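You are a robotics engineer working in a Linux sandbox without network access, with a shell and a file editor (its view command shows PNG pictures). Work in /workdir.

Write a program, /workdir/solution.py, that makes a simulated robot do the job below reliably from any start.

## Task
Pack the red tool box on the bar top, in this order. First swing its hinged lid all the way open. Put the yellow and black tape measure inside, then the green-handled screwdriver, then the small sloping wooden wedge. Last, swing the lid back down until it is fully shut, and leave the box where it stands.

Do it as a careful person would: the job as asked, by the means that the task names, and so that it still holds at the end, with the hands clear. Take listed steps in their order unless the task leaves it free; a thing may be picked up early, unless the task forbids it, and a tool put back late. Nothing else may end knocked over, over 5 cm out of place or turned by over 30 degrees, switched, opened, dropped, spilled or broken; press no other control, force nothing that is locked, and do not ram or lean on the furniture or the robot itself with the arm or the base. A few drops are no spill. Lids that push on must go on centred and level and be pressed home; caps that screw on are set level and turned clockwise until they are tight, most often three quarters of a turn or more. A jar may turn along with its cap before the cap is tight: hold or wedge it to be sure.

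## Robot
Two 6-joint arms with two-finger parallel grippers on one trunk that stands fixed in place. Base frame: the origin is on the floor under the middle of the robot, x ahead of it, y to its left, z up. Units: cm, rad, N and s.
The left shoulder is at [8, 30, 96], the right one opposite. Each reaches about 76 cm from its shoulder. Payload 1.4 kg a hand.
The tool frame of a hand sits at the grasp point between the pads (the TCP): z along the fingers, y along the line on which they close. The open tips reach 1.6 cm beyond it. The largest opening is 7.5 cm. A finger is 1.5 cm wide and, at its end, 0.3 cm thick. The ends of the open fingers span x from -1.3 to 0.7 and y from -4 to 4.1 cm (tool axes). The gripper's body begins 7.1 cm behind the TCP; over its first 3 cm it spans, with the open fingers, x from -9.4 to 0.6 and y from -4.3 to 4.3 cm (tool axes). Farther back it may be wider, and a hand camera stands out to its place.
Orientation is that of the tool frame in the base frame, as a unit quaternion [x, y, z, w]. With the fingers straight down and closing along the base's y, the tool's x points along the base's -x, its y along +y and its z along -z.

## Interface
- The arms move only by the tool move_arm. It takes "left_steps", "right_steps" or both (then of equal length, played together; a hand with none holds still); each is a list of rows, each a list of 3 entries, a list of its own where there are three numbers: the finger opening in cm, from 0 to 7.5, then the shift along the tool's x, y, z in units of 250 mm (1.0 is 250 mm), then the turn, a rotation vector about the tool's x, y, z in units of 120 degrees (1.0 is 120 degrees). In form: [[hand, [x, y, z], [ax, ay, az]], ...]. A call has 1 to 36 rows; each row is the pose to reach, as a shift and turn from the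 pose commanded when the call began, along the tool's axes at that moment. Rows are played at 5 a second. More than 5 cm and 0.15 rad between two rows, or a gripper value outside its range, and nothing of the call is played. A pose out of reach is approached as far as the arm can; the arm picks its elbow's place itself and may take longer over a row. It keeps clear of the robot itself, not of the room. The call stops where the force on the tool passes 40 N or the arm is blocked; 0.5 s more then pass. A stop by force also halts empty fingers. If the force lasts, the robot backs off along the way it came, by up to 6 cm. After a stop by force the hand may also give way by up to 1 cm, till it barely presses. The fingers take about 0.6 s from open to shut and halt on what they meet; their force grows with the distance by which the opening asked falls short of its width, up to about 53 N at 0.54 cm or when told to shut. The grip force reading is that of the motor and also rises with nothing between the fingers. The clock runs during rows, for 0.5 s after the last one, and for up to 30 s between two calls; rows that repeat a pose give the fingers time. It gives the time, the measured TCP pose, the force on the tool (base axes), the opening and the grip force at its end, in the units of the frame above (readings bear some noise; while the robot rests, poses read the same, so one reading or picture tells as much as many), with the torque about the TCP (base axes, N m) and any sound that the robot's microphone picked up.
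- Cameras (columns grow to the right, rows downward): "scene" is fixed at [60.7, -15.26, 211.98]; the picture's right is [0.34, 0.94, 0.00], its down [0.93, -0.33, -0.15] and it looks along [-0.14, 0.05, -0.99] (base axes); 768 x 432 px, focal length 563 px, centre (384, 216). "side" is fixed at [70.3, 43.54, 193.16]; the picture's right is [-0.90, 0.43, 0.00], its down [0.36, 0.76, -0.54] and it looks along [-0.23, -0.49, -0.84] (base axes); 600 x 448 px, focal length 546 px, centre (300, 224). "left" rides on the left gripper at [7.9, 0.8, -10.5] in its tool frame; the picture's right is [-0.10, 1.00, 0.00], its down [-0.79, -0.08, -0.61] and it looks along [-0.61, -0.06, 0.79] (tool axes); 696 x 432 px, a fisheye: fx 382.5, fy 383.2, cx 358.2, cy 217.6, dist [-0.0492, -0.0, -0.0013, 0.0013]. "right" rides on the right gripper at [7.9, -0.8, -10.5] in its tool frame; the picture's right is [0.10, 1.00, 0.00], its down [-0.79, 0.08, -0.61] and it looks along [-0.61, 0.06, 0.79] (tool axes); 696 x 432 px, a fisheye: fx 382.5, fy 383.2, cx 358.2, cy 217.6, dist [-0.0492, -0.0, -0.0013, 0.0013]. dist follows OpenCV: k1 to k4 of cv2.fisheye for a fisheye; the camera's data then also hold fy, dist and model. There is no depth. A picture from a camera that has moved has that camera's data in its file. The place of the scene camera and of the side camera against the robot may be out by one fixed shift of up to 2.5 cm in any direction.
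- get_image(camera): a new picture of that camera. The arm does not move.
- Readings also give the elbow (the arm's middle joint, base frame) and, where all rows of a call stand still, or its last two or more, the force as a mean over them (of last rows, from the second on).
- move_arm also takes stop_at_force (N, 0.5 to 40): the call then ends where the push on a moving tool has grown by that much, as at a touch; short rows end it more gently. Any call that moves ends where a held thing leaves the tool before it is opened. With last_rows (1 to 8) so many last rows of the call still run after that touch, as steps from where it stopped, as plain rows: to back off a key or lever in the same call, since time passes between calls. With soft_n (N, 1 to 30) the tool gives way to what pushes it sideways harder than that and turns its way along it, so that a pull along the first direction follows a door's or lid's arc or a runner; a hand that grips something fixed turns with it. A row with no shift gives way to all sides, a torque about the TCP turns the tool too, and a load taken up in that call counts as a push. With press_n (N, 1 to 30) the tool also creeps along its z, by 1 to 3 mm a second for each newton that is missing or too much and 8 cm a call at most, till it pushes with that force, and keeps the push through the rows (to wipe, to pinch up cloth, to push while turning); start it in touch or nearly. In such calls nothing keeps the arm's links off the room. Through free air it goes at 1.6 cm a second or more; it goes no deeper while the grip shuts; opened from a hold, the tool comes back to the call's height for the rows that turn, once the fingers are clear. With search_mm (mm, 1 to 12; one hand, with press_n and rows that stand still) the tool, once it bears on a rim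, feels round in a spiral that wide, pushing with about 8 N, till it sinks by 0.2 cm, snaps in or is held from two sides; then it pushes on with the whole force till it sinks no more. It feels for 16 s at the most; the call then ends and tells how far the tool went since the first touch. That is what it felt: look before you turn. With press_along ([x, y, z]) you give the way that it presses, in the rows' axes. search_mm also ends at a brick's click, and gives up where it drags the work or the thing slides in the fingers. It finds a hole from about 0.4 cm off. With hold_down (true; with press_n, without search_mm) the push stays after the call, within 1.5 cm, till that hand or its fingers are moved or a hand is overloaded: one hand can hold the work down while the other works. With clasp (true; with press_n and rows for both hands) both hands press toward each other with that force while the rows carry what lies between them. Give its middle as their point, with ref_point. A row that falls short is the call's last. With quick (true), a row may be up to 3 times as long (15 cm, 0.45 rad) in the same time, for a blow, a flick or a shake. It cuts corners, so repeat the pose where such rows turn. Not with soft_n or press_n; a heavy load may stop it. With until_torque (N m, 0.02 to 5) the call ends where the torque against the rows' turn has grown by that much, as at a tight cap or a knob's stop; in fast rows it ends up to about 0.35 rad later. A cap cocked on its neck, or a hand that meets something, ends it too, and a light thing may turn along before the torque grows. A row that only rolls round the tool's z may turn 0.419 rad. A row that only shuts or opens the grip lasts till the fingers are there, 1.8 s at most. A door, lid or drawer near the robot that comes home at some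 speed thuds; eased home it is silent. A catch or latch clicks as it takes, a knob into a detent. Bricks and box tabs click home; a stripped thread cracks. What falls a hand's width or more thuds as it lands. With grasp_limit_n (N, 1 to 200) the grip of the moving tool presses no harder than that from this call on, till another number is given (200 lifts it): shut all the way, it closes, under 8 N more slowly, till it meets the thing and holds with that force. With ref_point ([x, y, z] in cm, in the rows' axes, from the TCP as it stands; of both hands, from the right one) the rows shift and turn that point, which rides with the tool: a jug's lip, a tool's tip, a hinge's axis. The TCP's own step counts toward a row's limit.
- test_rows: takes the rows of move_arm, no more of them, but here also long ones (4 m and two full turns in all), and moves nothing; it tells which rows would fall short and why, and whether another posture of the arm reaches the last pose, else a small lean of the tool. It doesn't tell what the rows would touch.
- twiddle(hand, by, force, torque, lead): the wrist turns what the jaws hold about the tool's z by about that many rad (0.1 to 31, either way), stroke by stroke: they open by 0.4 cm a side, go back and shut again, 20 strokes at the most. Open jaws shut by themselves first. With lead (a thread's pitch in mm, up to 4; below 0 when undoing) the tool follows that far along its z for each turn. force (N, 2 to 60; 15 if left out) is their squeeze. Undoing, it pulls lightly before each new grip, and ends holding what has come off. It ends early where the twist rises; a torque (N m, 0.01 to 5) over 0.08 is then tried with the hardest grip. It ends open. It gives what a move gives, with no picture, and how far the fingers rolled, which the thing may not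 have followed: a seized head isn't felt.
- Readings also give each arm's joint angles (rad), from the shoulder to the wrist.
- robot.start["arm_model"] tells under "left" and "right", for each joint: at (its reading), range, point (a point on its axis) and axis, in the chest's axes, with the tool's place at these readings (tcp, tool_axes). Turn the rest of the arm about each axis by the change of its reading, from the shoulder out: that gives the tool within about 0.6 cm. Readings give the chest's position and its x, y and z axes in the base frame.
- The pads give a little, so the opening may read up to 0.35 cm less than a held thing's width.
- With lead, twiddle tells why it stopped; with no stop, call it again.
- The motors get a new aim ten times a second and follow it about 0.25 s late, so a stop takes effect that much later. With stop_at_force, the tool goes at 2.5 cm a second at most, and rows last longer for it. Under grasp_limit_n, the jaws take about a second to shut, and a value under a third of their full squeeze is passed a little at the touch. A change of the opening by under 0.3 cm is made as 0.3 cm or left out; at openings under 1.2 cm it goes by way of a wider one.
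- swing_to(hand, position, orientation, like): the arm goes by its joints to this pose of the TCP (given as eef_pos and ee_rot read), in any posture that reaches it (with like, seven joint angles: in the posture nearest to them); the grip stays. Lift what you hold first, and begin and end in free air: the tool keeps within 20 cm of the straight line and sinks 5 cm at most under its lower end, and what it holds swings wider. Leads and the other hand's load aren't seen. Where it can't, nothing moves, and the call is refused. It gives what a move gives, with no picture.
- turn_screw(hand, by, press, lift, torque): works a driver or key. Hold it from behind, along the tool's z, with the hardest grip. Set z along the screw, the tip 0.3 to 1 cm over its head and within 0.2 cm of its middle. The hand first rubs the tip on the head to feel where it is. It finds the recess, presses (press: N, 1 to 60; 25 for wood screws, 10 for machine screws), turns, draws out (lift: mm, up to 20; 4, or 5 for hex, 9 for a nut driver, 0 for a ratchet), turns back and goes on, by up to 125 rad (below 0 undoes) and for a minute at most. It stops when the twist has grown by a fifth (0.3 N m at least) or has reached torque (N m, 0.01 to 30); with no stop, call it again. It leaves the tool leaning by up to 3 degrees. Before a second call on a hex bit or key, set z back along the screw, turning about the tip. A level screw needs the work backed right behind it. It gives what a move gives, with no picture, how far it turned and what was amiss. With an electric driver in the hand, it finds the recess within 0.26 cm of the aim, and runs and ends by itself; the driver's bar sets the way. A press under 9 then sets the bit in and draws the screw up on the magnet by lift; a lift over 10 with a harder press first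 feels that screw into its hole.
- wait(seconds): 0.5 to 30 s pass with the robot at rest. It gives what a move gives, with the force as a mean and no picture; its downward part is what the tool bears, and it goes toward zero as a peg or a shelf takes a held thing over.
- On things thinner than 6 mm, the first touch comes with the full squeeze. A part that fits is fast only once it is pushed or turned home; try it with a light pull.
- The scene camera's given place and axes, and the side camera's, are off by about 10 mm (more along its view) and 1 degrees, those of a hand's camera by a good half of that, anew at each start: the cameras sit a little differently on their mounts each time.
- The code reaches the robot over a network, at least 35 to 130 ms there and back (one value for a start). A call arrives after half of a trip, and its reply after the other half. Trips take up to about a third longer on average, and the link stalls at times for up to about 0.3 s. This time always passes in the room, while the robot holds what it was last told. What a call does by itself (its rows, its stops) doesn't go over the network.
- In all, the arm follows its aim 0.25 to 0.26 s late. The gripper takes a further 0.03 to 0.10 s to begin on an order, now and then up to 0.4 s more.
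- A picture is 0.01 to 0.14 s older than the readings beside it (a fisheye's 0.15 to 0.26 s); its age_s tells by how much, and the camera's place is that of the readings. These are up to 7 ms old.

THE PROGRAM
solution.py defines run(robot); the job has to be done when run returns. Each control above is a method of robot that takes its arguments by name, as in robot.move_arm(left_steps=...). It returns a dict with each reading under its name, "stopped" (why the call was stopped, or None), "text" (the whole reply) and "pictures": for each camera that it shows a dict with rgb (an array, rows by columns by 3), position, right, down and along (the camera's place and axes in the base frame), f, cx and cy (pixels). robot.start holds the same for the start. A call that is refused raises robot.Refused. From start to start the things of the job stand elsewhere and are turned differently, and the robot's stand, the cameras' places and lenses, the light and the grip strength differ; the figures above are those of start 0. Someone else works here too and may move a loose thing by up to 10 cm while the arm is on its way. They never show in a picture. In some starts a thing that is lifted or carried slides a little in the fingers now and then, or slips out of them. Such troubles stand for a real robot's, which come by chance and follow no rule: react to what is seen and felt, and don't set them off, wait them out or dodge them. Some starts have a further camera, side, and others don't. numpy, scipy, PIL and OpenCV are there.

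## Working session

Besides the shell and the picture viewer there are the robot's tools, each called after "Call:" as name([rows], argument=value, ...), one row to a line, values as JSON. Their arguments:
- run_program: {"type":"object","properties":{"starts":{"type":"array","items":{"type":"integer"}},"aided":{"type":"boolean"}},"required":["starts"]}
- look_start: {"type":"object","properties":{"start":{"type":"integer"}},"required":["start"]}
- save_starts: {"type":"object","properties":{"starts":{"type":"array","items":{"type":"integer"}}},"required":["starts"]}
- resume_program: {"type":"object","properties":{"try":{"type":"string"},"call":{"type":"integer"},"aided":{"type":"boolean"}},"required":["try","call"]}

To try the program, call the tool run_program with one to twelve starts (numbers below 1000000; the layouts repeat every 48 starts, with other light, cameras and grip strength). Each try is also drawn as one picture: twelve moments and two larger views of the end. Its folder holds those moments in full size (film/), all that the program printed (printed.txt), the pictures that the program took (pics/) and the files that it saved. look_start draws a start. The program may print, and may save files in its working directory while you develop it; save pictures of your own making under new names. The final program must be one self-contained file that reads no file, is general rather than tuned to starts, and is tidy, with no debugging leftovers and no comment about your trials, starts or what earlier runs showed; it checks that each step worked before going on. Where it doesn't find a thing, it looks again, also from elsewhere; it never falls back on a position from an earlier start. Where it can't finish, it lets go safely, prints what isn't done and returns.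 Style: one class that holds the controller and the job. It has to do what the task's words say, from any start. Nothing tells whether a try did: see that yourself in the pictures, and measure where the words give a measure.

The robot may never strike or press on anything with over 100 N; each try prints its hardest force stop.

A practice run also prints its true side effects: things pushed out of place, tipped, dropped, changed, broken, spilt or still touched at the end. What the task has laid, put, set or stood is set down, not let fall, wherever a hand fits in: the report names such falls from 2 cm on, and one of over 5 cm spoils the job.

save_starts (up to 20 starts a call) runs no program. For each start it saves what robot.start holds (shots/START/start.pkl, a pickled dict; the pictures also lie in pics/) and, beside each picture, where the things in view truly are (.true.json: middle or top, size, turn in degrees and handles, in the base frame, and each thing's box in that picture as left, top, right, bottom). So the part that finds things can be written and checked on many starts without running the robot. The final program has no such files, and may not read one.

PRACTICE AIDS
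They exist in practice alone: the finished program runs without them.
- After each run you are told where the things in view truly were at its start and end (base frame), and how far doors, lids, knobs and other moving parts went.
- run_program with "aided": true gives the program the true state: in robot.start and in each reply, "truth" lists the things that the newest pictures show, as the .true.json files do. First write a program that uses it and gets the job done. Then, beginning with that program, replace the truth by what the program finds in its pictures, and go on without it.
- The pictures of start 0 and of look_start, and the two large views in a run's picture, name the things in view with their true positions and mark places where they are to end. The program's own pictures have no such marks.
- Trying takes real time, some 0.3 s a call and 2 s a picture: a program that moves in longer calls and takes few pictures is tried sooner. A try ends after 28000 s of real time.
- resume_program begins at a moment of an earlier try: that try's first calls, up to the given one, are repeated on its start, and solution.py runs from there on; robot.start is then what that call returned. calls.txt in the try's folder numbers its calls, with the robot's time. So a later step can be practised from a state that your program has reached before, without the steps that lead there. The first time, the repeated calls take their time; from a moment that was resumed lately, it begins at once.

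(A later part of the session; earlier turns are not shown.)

```bash
cd /workdir; cat src/d_see.py src/e_survey.py
```

```text
    # ------------------------------------------------------------ seeing

    def look(self, arm):
        return self.view(self.robot.get_image(camera=arm.name)["pictures"][arm.name], arm)

    def view(self, picture, arm=None, camera=None, q=None):
        """A picture with its colours, its camera's pose and the pixels that show nothing of the room."""
        view = Record(picture=picture, arm=arm, masks=colours(picture), hidden=np.ones(picture["rgb"].shape[:2], bool),
                      camera=camera_pose(picture) if camera is None else camera, box_parts=None)
        view.hidden[4:-4, 4:-4] = False
        if arm:
            view.q = arm.q if q is None else q
            view.camera, view.hidden = self.tool(arm, view.q) @ arm.mount, swell(self.blind(arm), 7)
            if arm.width > WIDE - 0.05 and not arm.held:
                grey = cv2.GaussianBlur(picture["rgb"].astype("f4").mean(2), (0, 0), 0.8)
                arm.brightest = np.maximum(arm.brightest, grey)
        return view

    def fixed_views(self):
        for name, camera in self.fixed.items():
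            yield self.view(self.robot.get_image(camera=name)["pictures"][name], camera=camera)

    @staticmethod
    def spot(view, mask, height):
        """Where the ray through the middle of a mask comes down to a height."""
        ray = view.camera[:3, :3] @ rays(view.picture, np.argwhere(mask).mean(0)[::-1])
        return view.camera[:3, 3] + ray * (height - view.camera[2, 3]) / min(ray[2], -1e-3)

    @staticmethod
    def box_parts(view):
        """The borders of lid and body that a view shows."""
        if view.box_parts is None:
            lid = filled(np.any([np.zeros_like(view.hidden)] + blobs(view.masks.lid, 400), 0))
            dark = opened(view.masks.dark, 5)
            dark = np.any([lid] + [blob for blob in blobs(dark | lid, 400) if (blob & lid).any()], 0)
            view.lid = lid & ~view.hidden
            view.box_parts = [([LID], outline(view.picture, lid, view.hidden)),
                              ([BODY], outline(view.picture, dark, view.hidden | swell(lid, 4), 400))]
        return view.box_parts

    def match_box(self, view, box, lid, loose, tilt=0.007):
        """Fits box and lid to a view, from a guess that may be off by about loose cm and tilt rad."""
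        def place(values):
            body = inv(view.camera) @ box @ twist(values[..., :6])
            return [body @ swung(lid + values[..., 6]), body]

        parts = self.box_parts(view)
        spread = np.array([loose, loose, 60 * tilt, tilt, tilt, 0.03 * loose, 0.01 if lid == 0 else 5])
        values = fit(place, spread, parts, 15 + 5 * loose, 16)[0]
        poses = place(values)
        drawn = paint(view.picture, LID, poses[0]) & ~view.hidden
        cover = (drawn & view.lid).sum() / (drawn.sum() + (view.lid & ~drawn & swell(drawn, 30)).sum() + 1)
        sound = len(parts[0][1].rays) > 40 and (abs(values) < 4 * spread).all() and -2.5 < lid + values[6] < FULLY_OPEN + 4
        return Record(box=box @ twist(values[:6]), lid=lid + values[6], cover=cover, score=sound * agreement(parts[:1], poses, 2.5),
                      support=sound * cover ** 4 * agreement(parts, poses, 2.5) * sum(len(border.rays) for _, border in parts))

    def find_box(self, views):
        """Searches views for the shut box, whose lip is on the side toward the robot; tells whether they agree."""
        guesses = []
        for view in views:
            for blob in blobs(view.masks.lid, 1500)[:1]:
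                start = level(shift(self.spot(view, blob, TOP + 15)))
                found = [self.match_box(view, start @ turn(2, yaw), 0, 8, 0.03) for yaw in np.arange(0.2, np.pi, 0.4)]
                guesses += [level(match.box) for match in sorted(found, key=lambda match: -match.support)[:2]]
        most = 0
        for box in guesses:
            found = [self.match_box(view, box, 0, 2.5, 0.035) for view in views]
            good = [match.box for match in found if match.score > 0.5]
            if len(good) > 1 and sum(match.support for match in found) > most:
                most, self.box = sum(match.support for match in found), level(np.mean(good, 0))
        if most and self.box[0, 1] > 0:
            self.box = self.box @ turn(2, np.pi)
        return most > 0

    def follow_box(self, view, lids=(), looses=(0.7,)):
        """Corrects the box's pose and the lid's angle by a view; tells whether it showed them.

        The lid may also be about at one of the angles given, and the box off by about so many cm."""
        best = max((self.match_box(view, level(self.box), lid, loose) for lid in (self.lid, *lids) for loose in looses),
                   key=lambda match: match.support * match.score * (1.3 if abs(match.lid - self.lid) < 8 else 1))
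        found = best.score > 0.35 and best.cover > 0.8
        if found:
            self.box, self.lid = best.box, best.lid
        return found

    def bearing(self, view):
        """A camera's pose in the frame of the shut box, with the root of its firmness; None if it isn't clear."""
        start, parts, found = inv(view.camera) @ self.box, self.box_parts(view), []
        for first, coarse in [(np.zeros(6), 12)] + [(np.r_[0, 0, 0, way, 0], 30) for way in grid((-0.05, 0.05), (-0.05, 0.05))]:
            values, firmness = fit(lambda values: [twist(values) @ start] * 2, [2, 2, 2, 0.06, 0.06, 0.06], parts, coarse, 20, first)
            pose = twist(values) @ start
            found.append((agreement(parts, [pose] * 2, 1.5), pose, firmness))
        _, pose, firmness = max(found, key=lambda entry: entry[0])
        if agreement(parts[:1], [pose]) < 0.5 or len(parts[0][1].rays) < 50:
            return None
        spread = inv(firmness + np.diag([0.01] * 3 + [10] * 3)) + np.diag([0.07] * 3 + [0.003] * 3) ** 2
        return Record(q=view.q, camera=inv(pose), root=np.linalg.cholesky(inv(spread)).T)

    def calibrate(self):
        """Fits the box's pose and each arm's joint offsets, base shift and camera mount to the views of the box.

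        The open fingers stay dark in all of a hand's pictures; their tips show how its camera sits."""
        corners = np.array([[0.55, -WIDE / 2, TIP], [0.55, WIDE / 2, TIP]])
        tips = [fingertips(arm.brightest, project(arm.lens, carry(inv(arm.stated_mount), corners))) for arm in self.arms]
        spread = np.r_[0.02, 0.02, 0.02, 0.04, 0.04, 0.08, 0.8, 0.8, 1.0, [0.5] * 3, [0.013] * 3]
        box = self.box = level(self.box)
        bearings = [list(filter(None, [self.bearing(self.view(view.picture, arm, q=view.q)) for view in arm.views]))
                    for arm in self.arms]

        def errors(values):
            self.box = shift(*values[:2], 0) @ box @ turn(2, values[2])
            found = [values[:3] / [20, 20, 1]]
            for arm, own, pixels, views in zip(self.arms, values[3:].reshape(2, -1), tips, bearings):
                arm.offsets, arm.base, arm.mount = own[:6], own[6:9], arm.stated_mount @ twist(own[9:])
                found += [own / spread, np.nan_to_num(pixels - project(arm.lens, carry(inv(arm.mount), corners))).ravel() / 0.4]
                if views:
                    cameras = self.tool(arm, np.array([seen.q for seen in views])) @ arm.mount
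                    misses = untwist(inv(cameras) @ self.box @ [seen.camera for seen in views])
                    found += [seen.root @ miss for seen, miss in zip(views, misses)]
            return np.concatenate(found)

        errors(least_squares(errors, np.zeros(33), loss="soft_l1", f_scale=2, x_scale=np.r_[1, 1, 0.03, spread, spread]).x)
        return [len(views) for views in bearings]

    def evidence(self, view, thing, blob, far):
        """What a view shows of a thing about a blob of its colour so far away: rays with their colours, and borders."""
        around = swell(blob, int(5 * view.picture["f"] / far)) & ~view.hidden
        pixels = self.random.permutation(np.argwhere(around))[:6000]
        border = outline(view.picture, blob, view.hidden)
        found = Record(rays=rays(view.picture, pixels[:, ::-1]), bright=blob[tuple(pixels.T)], parts=[(thing.bright, border)])
        found.box = np.max([nearness(CUBE, inv(view.camera) @ pose @ np.diag([*half, 1]), found.rays)
                            for name, pose, half in self.blocks(self.left) if name in ("box", "lid")], 0)
        lines = cv2.morphologyEx(view.picture["rgb"][..., 0], cv2.MORPH_BLACKHAT, np.ones((15, 15))) > 35
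        found.lines = np.where(view.hidden | swell(blob, 3), 0, swell(lines, 2) - 0.5)
        if thing.dark:
            around &= ~swell(paint(view.picture, BODY, inv(view.camera) @ self.box), 8)
            whole = ~swell(~swell(view.masks.dark & ~view.hidden | blob, 2), 2)
            whole = np.any([blob] + [part for part in blobs(whole & swell(around, 4), 80) if (part & blob).any()], 0)
            found.plain, found.whole = around[tuple(pixels.T)], whole[tuple(pixels.T)]
            found.parts += [(thing.dark[1:], Record(rays=border.rays, normals=-border.normals, focal=border.focal)),
                            (thing.dark[:1] + thing.bright[1:], outline(view.picture, whole, swell(~around, 2)))]
        return found

    @staticmethod
    def overlap(thing, poses, found, count=None):
        """How well a thing at a stack of poses in the camera's frame covers its colours on so many rays (0 to 1)."""
        bright, dark = [np.max([nearness(body, poses, found.rays[:count]) for body in bodies], 0) if bodies else 0
                        for bodies in (thing.bright, thing.dark)]
        pairs = [(bright > np.maximum(dark, found.box[:count]), found.bright[:count], 2)]
        if thing.dark:
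            pairs.append((bright + dark > 0, found.whole[:count], found.plain[:count]))
        both, either = [sum((join(drawn, seen) * weight).sum(-1) for drawn, seen, weight in pairs)
                        for join in (np.logical_and, np.logical_or)]
        return both / (either + 1)

    def match_thing(self, view, thing, found, pivot, body, samples, spread):
        """Lays a thing on the evidence by moving the pivot in which it has a pose; gives its pose and a score."""
        matches = []
        pivot = inv(view.camera) @ pivot
        for rough in climb(self.random, lambda values: -self.overlap(thing, pivot @ twist(values) @ body, found, 800),
                           samples, spread * (spread > 0.15), 10, brood=8)[0]:
            frame = pivot @ twist(rough)
            pose = frame @ twist(fit(lambda values: [frame @ twist(values) @ body] * 3, spread, found.parts, 7, 9)[0]) @ body
            shown = paint(view.picture, thing.bright[0], pose, 100)
            shown = (shown[100:-100, 100:-100] & ~view.hidden).sum() / (shown.sum() + 1)
            score = 0.7 * self.overlap(thing, pose, found) + 0.3 * agreement(found.parts[-1:], [pose], 1.5)
            if thing.spike is not None:
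                score += 0.2 * sample(found.lines, project(view.picture, carry(pose, thing.spike))).mean()
            matches.append((view.camera @ pose, score - 0.4 * short(shown, 0.9)))
        return max(matches, key=lambda match: match[1])

    def match_near(self, view, thing, mask, pose):
        """Fits a thing at rest to that part of a view where it is expected; gives its pose and a score."""
        far = norm((pose - view.camera)[:3, 3])
        near = swell(paint(view.picture, solid(thing.corners), inv(view.camera) @ pose), int(2 * view.picture["f"] / far))
        if (mask & near).sum() < 60:
            return pose, 0
        view, pivot = Record(**{**vars(view), "hidden": view.hidden | ~near}), shift(pose[:3, 3])
        body = min((level(pose @ inv(rest)) @ rest for rest in thing.rests), key=lambda upright: norm((upright - pose)[2, :3]))
        body[:3, 3] = 0
        return self.match_thing(view, thing, self.evidence(view, thing, mask & near, far), pivot, body,
                                np.outer([0, -0.2, 0.2], np.eye(6)[5]), np.array([1, 1, 0.4, 0.012, 0.012, 0.16]))

    def match_anywhere(self, view, thing, mask, rest):
        """Fits a thing that lies in a given way to each likely patch of its colour; gives poses and scores."""
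        middle = thing.bright[0].corners.mean(0)
        for blob in blobs(swell(mask, 5 if thing.dark else 1), 80):
            spot = self.spot(view, blob & mask, TOP + carry(rest, middle)[2] - lowest(rest, thing))
            far = norm(spot - view.camera[:3, 3])
            if (0.1 < (blob & mask).sum() * (far / view.picture["f"]) ** 2 / thing.area < 1.7
                    and self.edge() - 5 < spot[0] < 100 and abs(spot[1]) < 90):
                pose, score = self.match_thing(view, thing, self.evidence(view, thing, blob & mask, far), shift(spot),
                                               rest @ shift(-middle), np.outer(np.arange(8) * np.pi / 4, np.eye(6)[5]),
                                               np.array([1.5, 1.5, 0.5, 0.012, 0.012, 0.35]))
                known, leeway = (self.box, 45) if thing.pose is None else (thing.pose, 12)
                yield pose, (score - 0.004 * short(leeway, norm((pose - known)[:2, 3])) - 0.05 * (rest is not thing.rests[0])
                             - 0.1 * short(1.2, abs(lowest(pose, thing) - TOP)))

    def sight(self, view, thing):
        """Corrects the pose of a thing at rest by a view; tells whether it showed.  What is expected passes sooner."""
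        mask = getattr(view.masks, thing.colour) & ~view.hidden
        mask = mask if thing.dark else filled(opened(mask, 3))
        matches = [(thing.pose, thing.pass_mark)]
        if thing.pose is not None:
            pose, score = self.match_near(view, thing, mask, thing.pose)
            if apart(thing, thing.pose, pose) > 1:
                pose, score = self.match_near(view, thing, mask, pose)
            self.near = score
            matches.append((pose, score + np.interp(apart(thing, thing.pose, pose), (1.5, 4), (0.22, 0))))
        for rest, margin in zip(thing.rests, (0.15, 0.03, 0.03, 0.03, 0.03)):
            if max(score for _, score in matches) < thing.pass_mark + margin:
                matches += self.match_anywhere(view, thing, mask, rest)
        thing.pose, score = max(matches, key=lambda match: match[1])
        self.score = score
        return score > thing.pass_mark

    def sight_held(self, arm):
        """Corrects how the held thing sits in the fingers; tells whether it is still there."""
        self.look(arm)
        return arm.width > 1

    def shows_inside(self, view, thing):
        """Whether a thing's colour shows through the mouth of the box."""
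        mask = getattr(view.masks, thing.colour) & ~view.hidden & paint(view.picture, MOUTH, inv(view.camera) @ self.box)
        for blob in blobs(opened(mask, 3), 40)[:1]:
            spot = self.spot(view, blob, TOP + 3)
            return blob.sum() * (norm(spot - view.camera[:3, 3]) / view.picture["f"]) ** 2 > 0.15 * thing.area
        return False

    def inside(self, pose):
        return bool((abs(carry(inv(self.box), pose[:3, 3])) < [19.5, 10, RIM - 2]).all())

    # ------------------------------------------------------------ getting to know the place

    def survey(self):
        """Finds the box and the things, and learns how the arms and cameras truly stand."""
        for arm in self.arms:
            self.restart(arm)
            self.slide(arm, shift(0, 0, max(0, TOP + 10 - self.tool(arm)[2, 3])) @ self.tool(arm), 3)
        for heading, tilt in ((35, 42), (15, 42), (35, 54)):
            for arm in self.arms:
                self.travel(arm, self.joints(arm, shift(28, -31 * arm.side, 111) @ aim(heading * arm.side, tilt)))
                arm.views.append(self.look(arm))
            fixed = list(self.fixed_views())
            if self.find_box(self.left.views + self.right.views + fixed):
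                break
        else:
            raise RuntimeError("the box wasn't found")
        self.calibrate()
        for arm in self.arms:
            self.park(arm)
            arm.views.append(self.look(arm))
            for thing in self.things:
                self.sight(arm.views[-1], thing)
        for count in (2, 3, 2, 2):
            for arm in self.arms:
                self.circle_box(arm, count)
            if min(self.calibrate()) > 5:
                break
        if min(self.calibrate()) < 4:
            raise RuntimeError("the box wasn't seen clearly")
        for name, view in zip(self.fixed, fixed):
            match = self.match_box(view, self.box, 0, 2.5, 0.02)
            self.fixed[name] = self.box @ inv(match.box) @ view.camera if match.score > 0.6 else None

    def circle_box(self, arm, count):
        """Takes pictures of the box from postures that differ from the earlier ones."""
        points = carry(self.box, grid((-20, -7, 7, 20), (-10, 10), (0, 17)))
        q, _, seen = self.viewpoints(arm, points, 45, 5.5, 15)
        tried = [view.q for view in arm.views]
        for _ in range(count if len(q) else 0):
            novelty = norm((q[:, None] - tried) * [2, 1, 1, 1, 1, 0.6], axis=-1).min(1)
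            tried.append(q[(seen.mean(1) + 0.35 * np.minimum(novelty, 1.5)).argmax()])
            if self.travel(arm, tried[-1], 5):
                arm.views.append(self.look(arm))
        self.park(arm)

    def inspect(self, arm, points, reach, steep):
        """A view of points from about that far, if it can be with no part of the box in between; or None."""
        q, cameras, seen = self.viewpoints(arm, points, reach, 4, steep)
        if not len(q):
            return None
        sightlines = np.linspace(cameras[:, :3, 3], points[-1], 20)[:-2]
        gaps = np.min([distance(sightlines, pose, half) for name, pose, half in self.blocks(arm) if name in ("box", "lid")], (0, 1))
        merit = seen.mean(1) - 0.05 * norm(q - arm.goal, axis=1) - (gaps < 1)
        return self.look(arm) if self.travel(arm, q[merit.argmax()]) else None

    def check_box(self):
        """Measures the box's pose and the lid's angle afresh; what surprises is looked at once more."""
        for arm in self.arms * 3:
            box, lid = self.box, self.lid
            points = carry(box, np.vstack([grid((-20, 0, 20), (-10, 10), (0, RIM)),
                                           carry(swung(lid), grid((-20, 20, 0), (-10, 12), (15,)))]))
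            view = self.inspect(arm, points, self.random.uniform(42, 55), 10)
            found = view and self.follow_box(view, (1, 35, 70, FULLY_OPEN), (0.7, 5))
            self.park(arm)
            if found and abs(self.lid - lid) < 6 and norm((self.box - box)[:3, 3]) < 2.5:
                return
        raise RuntimeError("the box wasn't seen")

    def search(self, thing):
        """Views in which to look for a thing, from the nearest at hand to a sweep over the top."""
        known = self.box[:3, 3] if thing.pose is None else thing.pose[:3, 3]
        arms = sorted(self.arms, key=lambda arm: arm.side * known[1])
        yield self.look(arms[0])
        for arm in arms:
            self.park(arm)
            yield self.look(arm)
        yield from self.fixed_views()
        spots = [known, *carry(self.box, [(-10, 0, 0), (10, 0, 0)]),
                 *grid((self.edge() + 10, self.edge() + 28), known[1] + np.array([-15, 15, -40, 40]), (TOP,))]
        for spot in spots:
            for arm in sorted(self.arms, key=lambda arm: arm.side * spot[1]):
                view = self.inspect(arm, [*spot[:2], TOP + 2] + grid((-7, 7, 0), (-7, 7, 0), (0,)), 30, 30)
                if view:
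                    yield view
                    self.park(arm)
        yield from self.fixed_views()

    def locate(self, thing):
        """Finds a thing, and notes whether it is in the box."""
        over_box = thing.pose is not None and (abs(carry(inv(self.box), thing.pose[:3, 3])[:2]) < [28, 18]).all() and thing.carried
        for view in self.search(thing):
            if self.sight(view, thing):
                thing.packed = self.inside(thing.pose)
                return
            if over_box and self.shows_inside(view, thing):
                thing.packed = True
                return
        raise RuntimeError(f"the {thing.name} wasn't found")
```

```bash
cd /workdir; cat src/f_lid.py src/h_job.py
```

```text
    # ------------------------------------------------------------ the lid
    # The left hand lifts it ajar by its lip; from there on the right hand has its end between the fingers.

    def hook(self, facing, angle, out, below=0.0):
        """The left tool's pose when its lower fingertip is so far out from the box's front, under the lip."""
        lip = (swung(angle) @ [0, 10.45, 12.6, 1])[..., :3]
        tip = shift(0.2, -np.sign(facing[2, 1]) * WIDE / 2, TIP)
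        return self.box @ shift(lip) @ shift(0, out, -below) @ facing @ inv(tip)

    def cage(self, seat, angle, depth):
        """The right tool's pose when the lid's near end lies so deep between its fingers."""
        return self.box @ swung(angle) @ seat @ shift(0, 0, depth)

    def choose(self, arm, options, poses, checked):
        """The option whose poses the arm reaches with most to spare; the first few must be clear of things."""
        def merit(option):
            q = self.joints(arm, poses(option[0]))
            slack = self.slack(arm, q).min()
            clear = self.room(arm, q[:checked], touch=("lid", "box"))[0].min() if slack > -0.04 else 0
            return min(slack, 0.2) + 0.1 * min(clear, 2.5) - option[1] if clear > 0.5 else -np.inf

        best = max(options, key=merit)
        if merit(best) == -np.inf:
            raise RuntimeError("the lid is out of reach")
        return best[0]

    def choose_facing(self):
        options = [(aim(slant - 90, tilt, roll), 0.003 * abs(slant) + 0.004 * (88 - tilt))
                   for slant, tilt, roll in grid(range(-40, 41, 5), (88, 80), (90, -90))]
        return self.choose(self.left, options, lambda facing: np.array(
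            [self.hook(facing, angle, out, 1) for angle, out in ((0, 5), (0, 0), (AJAR, 5), (AJAR + 4, -1))]), 3)

    def choose_seat(self):
        options = [(shift(-20.3, HINGE[1] + radius, 15.35) @ aim(slant, 90, -90), 0.002 * abs(slant) + 0.01 * abs(radius - 16))
                   for radius, slant in grid((13, 14.5, 16, 17.5), range(-45, 46, 5))]
        steps = [(AJAR, -5), (AJAR, 2), (FULLY_OPEN, -5)] + [(angle, 2) for angle in range(AJAR - 4, FULLY_OPEN + 9, 8)]
        return self.choose(self.right, options, lambda seat: np.array([self.cage(seat, *step) for step in steps]), 1)

    def swing(self, arm, poses, angles, radius, pace):
        """Moves through poses while bearing the lid at these angles, so far from its hinge."""
        q = self.joints(arm, poses)
        lifts = LID_MOMENT * np.sin(radians(LID_BALANCE - angles)) / radius
        forces = lifts[:, None] * (self.box @ swung(angles))[:, :3, 2]
        self.lid = angles[-1]
        return self.slack(arm, q).min() > -0.05 and self.play(arm, q, pace, forces, rest=2)

    def swing_hook(self, facing, first, last):
        angles = np.linspace(first, last, 12)
        return self.swing(self.left, self.hook(facing, angles, np.interp(angles, (4, 10), (0.2, -1))), angles, 21.5, 1.0)

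    def swing_cage(self, seat, first, last):
        angles = np.linspace(first, last, 2 + int(abs(last - first) / 3))
        return self.swing(self.right, self.cage(seat, angles, 2), angles, seat[1, 3] - HINGE[1], 1.4)

    def lift_lip(self, facing, angle, deeper=0.0):
        """Puts the left fingertip under the lip and raises the lid to an angle."""
        arm = self.left
        if not self.travel(arm, self.joints(arm, self.hook(facing, self.lid, 5, 1.2))):
            return False
        self.follow_box(self.look(arm))
        start, out = max(self.lid, 0), 0.2 - deeper if self.lid < 5 else -1
        for gap in (1.8, 0.6, 0):
            if not self.slide(arm, self.hook(facing, start, out + gap, 1.2), 1.0):
                return False
            self.settle(arm, 0.15 if gap and start < 5 else 0.5)
        return self.swing_hook(facing, start, angle)

    def lower_lip(self, facing):
        """Eases the lid home.  The fingertip must pass outside the rim, so it steps outward till it gets by."""
        arm, outs = self.left, (0.2, 0.7, 1.0, 1.3, 1.7)
        self.swing_hook(facing, max(self.lid, 5), 4)
        for inner, outer in zip(outs, outs[1:]):
            for out in (inner, outer):
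                self.slide(arm, self.hook(facing, 3.5, out), 0.6)
            self.slide(arm, self.hook(facing, 0, outer, 1.5), 0.4, np.zeros(3))
            if self.tool(arm)[2, 3] - self.tool(arm, arm.goal)[2, 3] < 0.9:
                break
        self.lid = 0.0

    def leave_lip(self):
        start = self.tool(self.left, self.left.goal)
        for out in (1, 6):
            self.slide(self.left, shift(out * self.box[:3, 1] - [0, 0, 0.7]) @ start, 1.2, np.zeros(3))
        self.park(self.left)

    def enter_cage(self, seat):
        """Slides the right fingers round the lid's end, where the hand's camera shows it."""
        arm = self.right
        for _ in range(2):
            if not (self.follow_box(self.look(arm), [1]) and self.lid > 9
                    and self.slide(arm, self.cage(seat, self.lid, -4))):
                return False
            self.settle(arm, 0.25)
        if not self.slide(arm, self.cage(seat, self.lid, 2), 1.2):
            return False
        self.grip(arm, 6.5, gently=True)
        return True

    def leave_cage(self, seat):
        arm = self.right
        arm.force = np.zeros(3)
        self.grip(arm, WIDE, gently=True)
        self.follow_box(self.look(arm))
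        for depth in (2, -5):
            self.slide(arm, self.cage(seat, self.lid, depth), 1.2)
        self.park(arm)

    def open_lid(self):
        for attempt in range(5):
            shut, seat = self.lid < 9, self.choose_seat()
            ready = self.travel(self.right, self.joints(self.right, self.cage(seat, max(self.lid, AJAR), -5)))
            facing = self.choose_facing() if shut else None
            if ready and shut:
                ready = self.lift_lip(facing, AJAR, 0.15 * attempt)
            caged = ready and self.enter_cage(seat) and self.swing_cage(seat, self.lid, min(self.lid + 5, FULLY_OPEN))
            if shut:
                if not caged and self.lid > 2:
                    self.lower_lip(facing)
                self.leave_lip()
            if caged:
                self.swing_cage(seat, self.lid, FULLY_OPEN + 1)
                self.lid = FULLY_OPEN
                self.leave_cage(seat)
            self.park(self.right)
            self.check_box()
            if self.lid > FULLY_OPEN - 3:
                return
        raise RuntimeError("the lid didn't open")

    def shut_lid(self):
        for _ in range(4):
            self.check_box()
            if self.lid < 2:
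                return
            seat = self.choose_seat()
            if (self.travel(self.right, self.joints(self.right, self.cage(seat, self.lid, -5))) and self.enter_cage(seat)
                    and self.swing_cage(seat, self.lid, AJAR)):
                facing = self.choose_facing()
                hooked = self.lift_lip(facing, AJAR + 3)
                if not hooked:
                    self.leave_lip()
                    self.swing_cage(seat, self.lid, 3)
                self.leave_cage(seat)
                if hooked:
                    self.lower_lip(facing)
                    self.leave_lip()
            self.park(self.right)
        raise RuntimeError("the lid didn't shut")

    # ------------------------------------------------------------ handling the things

    def confirm(self, arm, thing):
        """Looks at a thing again; tells whether it is still about where it was taken to be."""
        before = thing.pose
        return any(self.sight(self.look(arm), thing) for _ in range(2)) and apart(thing, before, thing.pose) < 3

    def push(self, arm, thing, start, end):
        """Shifts and turns a thing on the top with the shut fingers."""
        start, end = inv(thing.pose) @ start, inv(thing.pose) @ end
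        self.grip(arm, 0)
        if self.travel(arm, self.joints(arm, shift(0, 0, 5) @ thing.pose @ start)) and self.confirm(arm, thing):
            start, end = thing.pose @ start, thing.pose @ end
            self.slide(arm, shift(0, 0, 5) @ start)
            self.settle(arm, 0.3)
            if self.slide(arm, start) and self.slide(arm, end, 0.7):
                self.slide(arm, shift(1.5 * unit((start - end)[:3, 3])) @ end)
            self.slide(arm, shift(0, 0, 6) @ self.tool(arm, arm.goal))
        self.grip(arm, WIDE)

    def pick(self, arm, thing, hold):
        """Takes a thing off the top, aiming by the hand's camera; tells whether the hand has it."""
        grasp, over = inv(thing.pose) @ hold.tools[0], hold.over[0]
        play = min((hold.opening - hold.width) / 5, 0.3)
        self.grip(arm, hold.opening)
        if not (self.travel(arm, self.joints(arm, thing.pose @ grasp @ shift(0, 0, -over - 2))) and self.confirm(arm, thing)):
            return False
        for _ in range(4):
            self.slide(arm, thing.pose @ grasp @ shift(0, 0, -over))
            self.settle(arm, [0.25, play, 0.25], 8)
            if not self.confirm(arm, thing):
                return False
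            if abs((inv(self.tool(arm)) @ thing.pose @ grasp)[1, 3]) < 1.2 * play:
                break
        target = thing.pose @ grasp
        if all(self.slide(arm, pose, 0.9) and norm((self.tool(arm) - pose)[:3, 3]) < 0.9
               for pose in (target @ shift(0, 0, -max(over - 2.5, 0)), target)):
            self.settle(arm, [0.4, 1, 0.2], 2)
            self.grip(arm, 0)
            if abs(arm.width - hold.width) < 0.9:
                arm.held, thing.in_hand, thing.carried = thing, hold.holds[0], True
                path = self.shaft(arm, target, 5, hold.width)
                if path is not None and self.play(arm, path, 1.2, [0, 0, thing.weight], rest=2) and self.sight_held(arm):
                    return True
        self.release(arm, hold.opening)
        self.slide(arm, target @ shift(0, 0, -over - 2))
        return False

    def release(self, arm, opening):
        arm.force = np.zeros(3)
        if arm.held:
            arm.held.pose, arm.held = self.tool(arm) @ arm.held.in_hand, None
        self.grip(arm, opening, gently=True)

    def put(self, arm, opening, spot, extra=None):
        """Sets what the hand holds down in the box, or at a spot on the top; tells whether it has left the hand."""
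        thing = arm.held
        for _ in range(5):
            in_hand = thing.in_hand
            tools = self.landings(arm, thing, in_hand[None], opening, 24, spot, extra).tools
            shafts = (self.shaft(arm, tool, 5 if spot is not None else RIM + 2.5, opening) for tool in tools[:6])
            path = next((shaft for shaft in shafts if shaft is not None and self.travel(arm, shaft[-1], 3) or arm.width < 1), None)
            if not self.sight_held(arm):
                self.release(arm, WIDE)
                return True
            if path is not None and self.lower(arm, path, in_hand):
                self.release(arm, opening)
                self.play(arm, path, 1.3, rest=2)
                return True
        return False

    def lower(self, arm, path, in_hand):
        """Goes down a shaft until what the hand holds rests; comes back up if that has slid in the fingers."""
        thing = arm.held
        if apart(thing, thing.in_hand, in_hand) > 1.2:
            return False
        self.settle(arm, 0.4, 2)
        if self.play(arm, path[:1:-1], 1.3, rest=2) and self.sight_held(arm) and apart(thing, thing.in_hand, in_hand) < 1.2:
            self.settle(arm, 0.3, 3)
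            sink = lowest(self.tool(arm, path[0]) @ thing.in_hand, thing) - lowest(self.tool(arm, path[0]) @ in_hand, thing)
            self.slide(arm, shift(0, 0, -sink - 0.2) @ self.tool(arm, path[0]), 0.7, np.zeros(3))
            return True
        self.play(arm, path[np.argmin(norm(path - arm.q, axis=1)):], 1.3, rest=2)
        return False

    def pack(self, thing):
        for _ in range(14):
            self.locate(thing)
            if thing.packed:
                return
            move = self.plan(thing)
            self.park(self.left if move.arm is self.right else self.right)
            if move.hold is None:
                self.push(move.arm, thing, move.start, move.end)
                continue
            origin, foresight = level(thing.pose), self.foresight(thing) if move.spot is None else None
            if self.pick(move.arm, thing, move.hold) and not (self.put(move.arm, move.hold.parting, move.spot, foresight)
                                                              or self.put(move.arm, move.hold.parting, origin)):
                raise RuntimeError(f"no place was found for the {thing.name}")
        raise RuntimeError(f"the {thing.name} couldn't be brought into the box")

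    # ------------------------------------------------------------ the job

    def clear(self):
        """Opens both hands, low over the top if they hold something, and draws them back."""
        for arm in self.arms:
            if arm.held:
                while lowest(self.tool(arm) @ arm.held.in_hand, arm.held) > TOP + 1 and self.room(arm, arm.q[None])[0] > 1:
                    if not self.slide(arm, shift(0, 0, -1) @ self.tool(arm, arm.goal)):
                        break
                self.release(arm, WIDE)
                self.slide(arm, shift(0, 0, 6) @ self.tool(arm, arm.goal))
            self.park(arm)

    def run(self):
        steps = [("open the lid", lambda: (self.survey(), self.open_lid()))]
        steps += [(f"put in the {thing.name}", lambda thing=thing: self.pack(thing)) for thing in self.things]
        steps.append(("shut the lid", self.shut_lid))
        try:
            while steps:
                steps[0][1]()
                self.clear()
                steps.pop(0)
            print("Done: the box is packed and shut.")
        except (RuntimeError, self.robot.Refused) as trouble:
            self.clear()
            print(f"Not done, as {trouble}:", ", ".join(name for name, _ in steps))


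def run(robot):
    Packer(robot).run()
```

```bash
cd /workdir; cat src/g_plan.py src/z_debug.py
```

```text
    # ------------------------------------------------------------ planning the way of a thing
    # A grasp is a row of pitch (degrees), flip (0 or 1), place along the thing and two skews (each -1 to 1).

    def some_grasps(self, count):
        grasps = self.random.uniform([-55, 0, -1, -1, -1], [55, 2, 1, 1, 1], (count, 5))
        grasps[:, 1] //= 1
        return grasps

    @staticmethod
    def grasping(thing, grasps):
        """For grasps of a thing as it lies: the tool's poses, how far it backs off to be over the thing, how awkward
        they are, and the thing's pose in the hand once the fingers have set it straight."""
        point, leeway, axis, width, play = min(thing.grips, key=lambda grip: grip[3] + 20 * abs(thing.pose[2, :3] @ grip[2]))
        across, opening = thing.pose[:3, :3] @ axis, min(width + 2.3, WIDE)
        pitch, flip, along, yaw, roll = np.clip(grasps, [-55, 0, -1, -1, -1], [55, 1, 1, 1, 1]).T
        points = point + np.outer(leeway * along, [1, 0, 0])
        straight = shift(carry(thing.pose, points)) @ turn(2, np.arctan2(-across[0], across[1]))
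        facing = aim(0, pitch, 180 * flip)
        tools = straight @ turn(2, radians(play * yaw)) @ turn(0, radians(play * roll / 2)) @ facing
        ends = carry(tools, grid((-0.4, 0.7), (-opening / 2, opening / 2), (TIP,)))[..., 2].min(1)
        lifts = short(ends, lowest(thing.pose, thing) + 0.25)
        raised = shift(0, 0, lifts / tools[:, 2, 2])
        return Record(tools=tools @ raised, holds=inv(straight @ facing @ raised) @ thing.pose, width=width, opening=opening,
                      parting=min(width + 1.3, WIDE),
                      over=(carry(thing.pose, thing.corners)[:, 2].max() + 0.6 - ends - lifts) / -tools[:, 2, 2],
                      costs=(pitch / 70) ** 2 + play * (0.05 * abs(yaw) + 0.06 * abs(roll)) + 0.3 * along ** 2)

    def strain(self, arm, tools, approaches, load=None, **conditions):
        """How tight it is for an arm at tool poses and on the approach to them."""
        q = np.array([self.joints(arm, poses) for poses in (tools, approaches)])
        slack = self.slack(arm, q).min(0)
        clear, heights, able = np.zeros(len(tools)), np.zeros(len(tools)), slack > -0.15
        if able.any():
            rooms = [self.room(arm, angles[able], load=load and (load[0], load[1][able]), **conditions) for angles in q]
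            clear[able], heights[able] = np.min(rooms, 0)
        return self.tightness(slack, np.maximum(clear, -3), heights) + 40 * ~able

    def taking(self, arm, thing, grasps, moves=None):
        """The costs of grasps where a thing lies, or after moves of it over the top."""
        hold = self.grasping(thing, grasps)
        tools = hold.tools if moves is None else moves @ hold.tools
        ignore = ("arm",) if moves is None else ("arm", thing.name, "part of " + thing.name)
        return hold.costs + self.strain(arm, tools, tools @ shift(0, 0, -hold.over - 2), opening=hold.opening,
                                        touch=(thing.name,), ignore=ignore)

    def landings(self, arm, thing, holds, opening, tries, spot=None, extra=None, loyalty=0.0):
        """Ways to set a thing down in the box, or at a spot on the top, so many for each of some holds, the best first.

        extra gives further costs for the thing's poses; loyalty keeps the ways apart, each near where it began."""
        frame, floor = (level(self.box), self.box[2, 3] + FLOOR) if spot is None else (spot, TOP)
        lying = inv(level(thing.pose)) @ thing.pose
        ends = grid((-0.4, 0.7), (-opening / 2, opening / 2), (TIP,))

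        def place(values):
            x, y, yaw, tilt_x, tilt_y, lift, number = values.T[:7]
            poses = frame @ shift(x, y, 0) @ turn(2, yaw) @ turn(0, tilt_x) @ turn(1, tilt_y) @ lying
            tools = poses @ inv(holds)[number.astype(int)]
            raised = shift(0, 0, floor + short(-lift, 0) - np.minimum(lowest(poses, thing), carry(tools, ends)[..., 2].min(1)))
            return raised @ poses, raised @ tools

        def rate(values):
            poses, tools = place(values)
            drops = short(lying[2, 3] - lowest(lying, thing) + floor, poses[:, 2, 3])
            costs = (drops + 2 * short(1.2, drops) + 10 * short(3, drops) + norm(values[:, 3:5] * thing.tippy, axis=1)
                     + 8 * (opening == WIDE) * abs(tools[:, 2, 1]))
            if spot is None:
                costs += 10 * short([18, 8.4], abs(carry(inv(self.box) @ poses, thing.balls[:, :3])[..., :2]).max(1)).sum(1)
            else:
                costs += norm(values[:, :3] * [1, 1, 10], axis=1)
            return costs + self.strain(arm, tools, shift(0, 0, 3) @ tools, (thing, holds[values[:, 6].astype(int)]),
                                       opening=opening, ignore=("arm", thing.name, "part of " + thing.name))

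        def full_rate(values):
            return (rate(values) + loyalty * norm(values[:, :2] - values[:, 7:], axis=1)
                    + (extra(place(values)[0]) if extra else 0))

        span = np.array([16, 7, np.pi, 0.4, 0.4, 1, 0]) if spot is None else np.array([1, 1, 0.1, 0.3, 0.3, 0.5, 0])
        samples = self.random.uniform(-span, span, (len(holds), 250 * tries, 7))
        samples[..., 6] = np.arange(len(holds))[:, None]
        best = np.argsort(rate(samples.reshape(-1, 7)).reshape(len(holds), -1))[:, :tries, None]
        samples = np.take_along_axis(samples, best, 1).reshape(-1, 7)
        values = climb(self.random, full_rate, np.c_[samples, samples[:, :2]],
                       np.r_[np.minimum(span, [2, 1.5, 0.3, 0.15, 0.15, 0.6, 0]), 0, 0], 20, brood=10)[0]
        poses, tools = place(values)
        return Record(poses=poses, tools=tools, numbers=values[:, 6].astype(int), costs=rate(values))

    def stowing(self, arm, thing):
        """A function that gives, for grasps, the cost of setting a thing down in the box with them."""
        hold, table = self.grasping(thing, PLAIN_GRASPS), np.full(len(PLAIN_GRASPS), 99.0)
        landings = self.landings(arm, thing, hold.holds, hold.parting, 5)
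        np.minimum.at(table, landings.numbers, landings.costs)
        return lambda grasps: np.where(grasps[:, 1], *[np.interp(grasps[:, 0], PLAIN_GRASPS[::2, 0], table[flip::2]) for flip in (1, 0)])

    def foresight(self, thing):
        """A function that gives, for poses of a thing in the box, what it then costs to set down the later things."""
        pools = []
        for later in self.things[[other.name for other in self.things].index(thing.name) + 1:]:
            later, balls, costs = Record(**{**vars(later), "pose": shift(0, 0, TOP)}), [], []
            hold = self.grasping(later, PLAIN_GRASPS[abs(PLAIN_GRASPS[:, 0]) > 10])
            hand = np.vstack([part for _, part in arm_balls(hold.parting)[4:]])
            for arm in self.arms:
                found = self.landings(arm, later, hold.holds, hold.parting, 6, loyalty=0.5)
                balls.append(np.concatenate([carry(found.tools, hand[:, :3]), carry(found.poses, later.balls[:, :3])], 1))
                costs.append(found.costs)
            best = np.argsort(np.concatenate(costs))[:50]
            pools.append((np.concatenate(balls)[best], np.r_[hand[:, 3], later.balls[:, 3]], np.concatenate(costs)[best]))

        def rate(poses):
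            total = 0
            for points, radii, costs in pools:
                gaps = np.min([distance(points.reshape(-1, 3), poses @ shift(middle), half) for middle, half in thing.blocks], 0)
                costs = costs + 3 * short((gaps.reshape(len(poses), len(costs), -1) - radii).min(2), 0.6)
                total -= np.log(np.exp(-1.5 * costs).sum(1) + 1e-30) / 1.5
            return total

        return rate

    def vacancy(self, thing):
        """A function that gives, for moves of a thing over the top, how far it ends from all that isn't bare top."""
        corner = np.array([self.edge() - 5, self.box[1, 3] - 55, TOP])
        cells = corner + grid(range(45), range(125), (0,))
        bare = distance(cells, *bound(thing.pose, thing.balls + [0, 0, 0, 3])) < 0
        for arm in self.arms:
            self.park(arm)
            view = self.look(arm)
            own = swell(paint(view.picture, solid(thing.corners), inv(view.camera) @ thing.pose), 12)
            taken = opened(np.any(list(vars(view.masks).values()), 0), 5) & ~own | view.hidden
            bare |= ~sample(taken, project(view.picture, carry(inv(view.camera), cells)))
        for name, pose, half in self.blocks(self.left):
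            if name != "arm" and thing.name not in name:
                bare &= distance(cells, pose, half) > 0.5
        bare = (bare & (distance(cells, self.box, (20, 10, 9)) > 0)).reshape(45, 125)
        bare[:4], bare[-1], bare[:, [0, -1]] = False, False, False
        gaps = cv2.distanceTransform(bare.astype("u1"), cv2.DIST_L2, 5) - cv2.distanceTransform((~bare).astype("u1"), cv2.DIST_L2, 5)
        return lambda moves: (sample(gaps, (carry(moves @ thing.pose, thing.balls[:, :3]) - corner)[..., 1::-1])
                              - thing.balls[:, 3]).min(1)

    def pushing(self, arm, thing, pushes):
        """For pushes with the shut fingers: the tool's first and last poses, the costs, and the thing's moves if the
        fingertip sticks to it.  A push is a row of place round the thing, slant, stroke, heading, tilt and roll."""
        place, slant, stroke, heading, tilt, roll = np.clip(pushes, [-9, -0.4, 1.5, -90, 0, -180], [9, 0.4, 8, 90, 55, 180]).T
        middle, flat = thing.pose[:2, 3] @ [1, 1j], carry(thing.pose, thing.corners)[:, :2] - thing.pose[:2, 3]
        sides = ConvexHull(flat).equations
        normals = sides[:, :2] @ [1, 1j]
        nears = (np.exp(1j * place)[:, None] * normals.conj()).real / -sides[:, 2]
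        first, way = np.exp(1j * place) / nears.max(1), -normals[nears.argmax(1)] * np.exp(1j * slant)
        spin = 0 * stroke
        for _ in range(5):
            spin += ((first * np.exp(1j * spin)).conj() * way).imag * stroke / 5 / (np.var(flat, 0).sum() / 2 + abs(first) ** 2)
        contact, centre = middle + first, middle + first + way * stroke - first * np.exp(1j * spin)
        facing = aim(np.degrees(np.angle(middle - 6 + 30j * arm.side)) + heading, tilt, roll) @ shift(-0.2, 0, -TIP)
        start, touch, end = [shift((contact + way * far).real, (contact + way * far).imag, lowest(thing.pose, thing) + 0.9) @ facing
                             for far in (-2.5, -0.5, stroke - 0.5)]
        costs = (self.strain(arm, start, shift(0, 0, 5) @ start, opening=0, ignore=("arm",))
                 + self.strain(arm, touch, touch, opening=0, touch=(thing.name,), ignore=("arm",))
                 + self.strain(arm, end, shift(0, 0, 5) @ end, opening=0, ignore=("arm", thing.name, "part of " + thing.name)))
        return Record(start=start, end=end, costs=0.4 * costs + 0.1 * stroke + abs(slant),
                      moves=shift(centre.real, centre.imag, 0) @ turn(2, spin) @ shift(-middle.real, -middle.imag, 0))

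    def plan(self, thing):
        """The next move for a thing: into the box, or else to a spot or a turn from which that goes better."""
        stowing = {arm.name: self.stowing(arm, thing) for arm in self.arms}
        sway, here = np.array([10, 0, 0.4, 0.4, 0.4]), inv(level(thing.pose))

        def finish(arm, grasps, moves=None):
            return self.taking(arm, thing, grasps, moves) + stowing[arm.name](grasps)

        def best(rate, samples, spread, rounds):
            values, costs = climb(self.random, rate, samples, spread, rounds, 16, 10)
            return values[:1], costs[0]

        def direct(arm):
            grasp, cost = best(lambda grasps: finish(arm, grasps), self.some_grasps(500), sway, 10)
            return Record(cost=cost, arm=arm, hold=self.grasping(thing, grasp), spot=None)

        def relay(arm, second, takes):
            def spots(values):
                return shift(values[:, 0], values[:, 1], TOP) @ turn(2, values[:, 2])

            def rate(values):
                moves = spots(values) @ here
                return (0.5 * self.taking(arm, thing, values[:, 3:8]) + 0.5 * self.taking(arm, thing, values[:, 3:8] * [1, 1, 1, 0, 0], moves)
                        + finish(second, values[:, 8:], moves) + crowding(moves))

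            places = self.random.uniform([self.edge() + 3, self.box[1, 3] - 45, 0], [self.edge() + 25, self.box[1, 3] + 50, 7], (30000, 3))
            places = places[vacancy(spots(places) @ here) > 1][:6000]
            values, cost = best(rate, np.c_[places, self.random.choice(takes, len(places)), self.some_grasps(len(places))],
                                np.r_[2, 2, 0.2, sway, sway], 20)
            return Record(cost=cost + 2, arm=arm, hold=self.grasping(thing, values[:, 3:8]), spot=spots(values)[0])

        def push(arm):
            def rate(values):
                pushes = self.pushing(arm, thing, values[:, :6])
                later = self.taking(arm, thing, values[:, 6:], pushes.moves) + np.min([stow(values[:, 6:]) for stow in stowing.values()], 0)
                return pushes.costs + 4 * np.log1p(later / 3) + crowding(pushes.moves)

            samples = self.random.uniform([0, -0.4, 2, -50, 5, -90], [7, 0.4, 8, 50, 55, 90], (4000, 6))
            values, cost = best(rate, np.c_[samples, self.some_grasps(4000)], np.r_[0.2, 0.15, 1.5, 12, 8, 20, sway], 20)
            pushes = self.pushing(arm, thing, values[:, :6])
            return Record(cost=cost + 6 + 99 * (pushes.costs[0] > 8), arm=arm, hold=None, start=pushes.start[0], end=pushes.end[0], move=pushes.moves[0])

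        def crowding(moves):
            return 0.3 * short(vacancy(moves), 4.5) ** 2 + 5 * short(vacancy(moves), 2)

        options = [direct(arm) for arm in self.arms]
        if min(option.cost for option in options) > 4.5:
            vacancy = self.vacancy(thing)
            for arm in self.arms:
                takes, costs = climb(self.random, lambda grasps: self.taking(arm, thing, grasps), self.some_grasps(600), sway / 2, 4, 100, 4)
                if costs[0] < 10:
                    options += [relay(arm, second, takes[costs < costs[0] + 3]) for second in self.arms
                                if stowing[second.name](self.some_grasps(200)).min() < 10]
        if min(option.cost for option in options) > 11:
            options += [push(arm) for arm in self.arms]
        move = min(options, key=lambda option: option.cost)
        if move.cost > 45:
            raise RuntimeError(f"the {thing.name} is out of reach")
        return move


# ======================= development only =======================
import pickle as _pickle, time as _time, traceback as _tb, os as _os
np.set_printoptions(precision=2, suppress=True, linewidth=200)
_NAMES = {'tape measure': ('tape measure', (0, 0, 0)), 'screwdriver': ('cross head screwdriver', (-3.4, 0, 0)), 'wedge': ('pine wedge', (1.83, 0, -.83))}


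class _Proxy:
    def __init__(s, robot):
        s.r, s.start, s.Refused = robot, robot.start, robot.Refused
        s.calls, s.clock, s.truth, s.f, s.depth, s.log, s.P = 0, 0, {}, open('trace.txt', 'w'), 0, [], None
        s.note(robot.start)

    def say(s, *a):
        print('[%3d %6.1f]' % (s.calls, s.clock), '  ' * s.depth + ' '.join(str(x) for x in a), file=s.f, flush=True)

    def note(s, r):
        s.clock = r.get('clock', s.clock)
        t = r.get('truth')
        if t:
            for x in (t['things'] if isinstance(t, dict) else t):
                s.truth[x['name']] = dict(x, at=s.calls)

    def __getattr__(s, name):
        def call(**k):
            s.calls += 1
            try:
                r = getattr(s.r, name)(**k)
            except s.Refused as e:
                s.say('REFUSED', name, e)
                raise
            s.note(r)
            if name == 'get_image':
                P = s.P
                s.log.append(dict(call=s.calls, cam=k['camera'], p=r['pictures'][k['camera']], truth=dict(s.truth), state=_state(P)))
                s.say('picture', len(s.log) - 1, k['camera'])
            else:
                s.last = r
                extra = [l for l in r['text'].splitlines() if any(w in l.lower() for w in ('sound', 'reach', 'stop', 'heard', 'thud', 'click', 'left the', 'slip'))]
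                if r['stopped'] or extra:
                    s.say('!!', name, r['stopped'], extra)
                for h in ('left', 'right'):
                    if h + '_steps' in k and s.verbose:
                        s.say('.', h, len(k[h + '_steps']), 'w %.2f' % r[h + '_gripper_width'], 'F', np.array(r[h + '_wrist_force']), 'pos', np.array(r[h + '_eef_pos']))
            return r
        return call
    verbose = True


def _state(P):
    keys = ('offsets', 'base', 'opening', 'force', 'q', 'width', 'mount', 'sent', 'goal', 'command', 'bias', 'way')
    return dict(box=P.box, lid=P.lid, fixed=dict(P.fixed),
                arms={a.name: dict({k: getattr(a, k, None) for k in keys}, held=a.held.name if a.held else None) for a in P.arms},
                things={t.name: dict(pose=t.pose, packed=t.packed, carried=t.carried, in_hand=getattr(t, 'in_hand', None)) for t in P.things})


def _short(x):
    if isinstance(x, Record):
        if hasattr(x, 'name'): return x.name
        if hasattr(x, 'picture'): return 'view'
        if hasattr(x, 'cost') and hasattr(x, 'arm'):
            return 'move(%s %s cost %.1f)' % (x.arm.name, 'push' if x.hold is None else 'direct' if x.spot is None else 'stage' + _short(x.spot), x.cost)
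        if hasattr(x, 'costs'): return 'n=%d %s' % (len(x.costs), x.costs[:3])
        return 'rec'
    if isinstance(x, np.ndarray):
        if x.shape == (4, 4): return '<%s z%s>' % (x[:3, 3], x[:3, 2])
        return str(x) if x.size < 8 else 'arr%s' % (x.shape,)
    if isinstance(x, float): return '%.2f' % x
    if isinstance(x, list) and len(x) and isinstance(x[0], Record): return 'list'
    return str(x)


def _versus(P, name, args):
    T = P.robot.truth
    if P.box is None: return ''
    if name in ('follow_box', 'check_box', 'calibrate', 'swing_cage', 'swing_hook'):
        s = 'box %s %.1f lid %.1f' % (P.box[:3, 3], np.degrees(np.arctan2(P.box[1, 0], P.box[0, 0])), P.lid)
        if 'tool box' in T: s += ' | true %s %s lid %s' % (T['tool box']['centre'], T['tool box'].get('yaw'), T.get('tool box lid', {}).get('now'))
        return s
    if name in ('sight', 'locate'):
        th = args[-1]
        if th.pose is None: return ''
        s = _short(th.pose) + ' yaw %.0f' % np.degrees(np.arctan2(th.pose[1, 0], th.pose[0, 0]))
        k, o = _NAMES[th.name]
        if k in T:
            O = shift(T[k]['centre']) @ turn(2, radians(T[k]['yaw'])) @ shift(o)
            s += ' s%.2f' % getattr(P, 'score', 0) + ' | err %s %.0f deg' % (th.pose[:3, 3] - O[:3, 3], np.degrees(norm(untwist(inv(O) @ th.pose)[3:])))
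        return s
    if name == 'sight_held':
        a = args[0]; th = a.held; k, o = _NAMES[th.name]; s = 'w %.2f s%.2f in_hand %s' % (a.width, getattr(P, 'score', 0), untwist(th.in_hand)[[0, 2, 4]])
        if k in T and T[k]['at'] >= P.robot.calls:
            E = P.tool(a) @ th.in_hand @ shift(-np.array(o))
            G = P.box[:3, 3] + [0, 0, 6.1] - T['tool box']['centre']
            s += ' | true-est %s tilt %s est %.0f' % (P.tool(a)[:3, :3].T @ (T[k]['centre'] + G - E[:3, 3]), T[k].get('tilt'), np.degrees(np.arccos(E[2, 2])))
        return s
    if name in ('settle', 'slide', 'travel', 'grip'):
        a = args[0]
        return 'miss %s w %.2f' % (untwist(inv(P.tool(a)) @ P.tool(a, a.goal)), a.width) + (' lid %s box %s' % (T['tool box lid']['now'], T['tool box']['centre'][:2]) if 'tool box lid' in T and 'tool box' in T and T['tool box lid']['now'] < 30 else '')
    return ''


def _wrap(name, enter):
    f = getattr(Packer, name)

    def g(self, *a, **k):
        R = self.robot
        head = '%s(%s)' % (name, ', '.join(_short(x) for x in a))
        if enter: R.say('>', head)
        R.depth += 1; t = _time.process_time()
        try:
            r = f(self, *a, **k)
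        finally:
            R.depth -= 1
        t = _time.process_time() - t
        R.say('<' if enter else '=', name if enter else head, '->', _short(r), _versus(self, name, a), '(%.0fs cpu)' % t if t > 2 else '')
        return r
    setattr(Packer, name, g)


for _n in ('survey open_lid shut_lid pack check_box locate plan push pick put lower lift_lip lower_lip leave_lip enter_cage leave_cage release clear inspect').split():
    if hasattr(Packer, _n): _wrap(_n, True)
for _n in ('find_box follow_box calibrate sight sight_held shows_inside confirm settle slide travel grip swing_cage swing_hook choose_seat choose_facing landings restart').split():
    if hasattr(Packer, _n): _wrap(_n, False)


def run(robot):
    R = _Proxy(robot)
    P = R.P = Packer(R)
    try:
        P.run()
    except Exception:
        R.say(_tb.format_exc()); print(_tb.format_exc()[-600:])
    finally:
        for e in R.log:
            e['p'] = dict(e['p'], rgb=cv2.imencode('.png', e['p']['rgb'])[1])
        _pickle.dump(dict(log=R.log, start={k: v for k, v in robot.start.items()}), open('log.pkl', 'wb'))
        print('calls', R.calls, 'clock %.0f' % R.clock, 'cpu %.0f' % _time.process_time())
```

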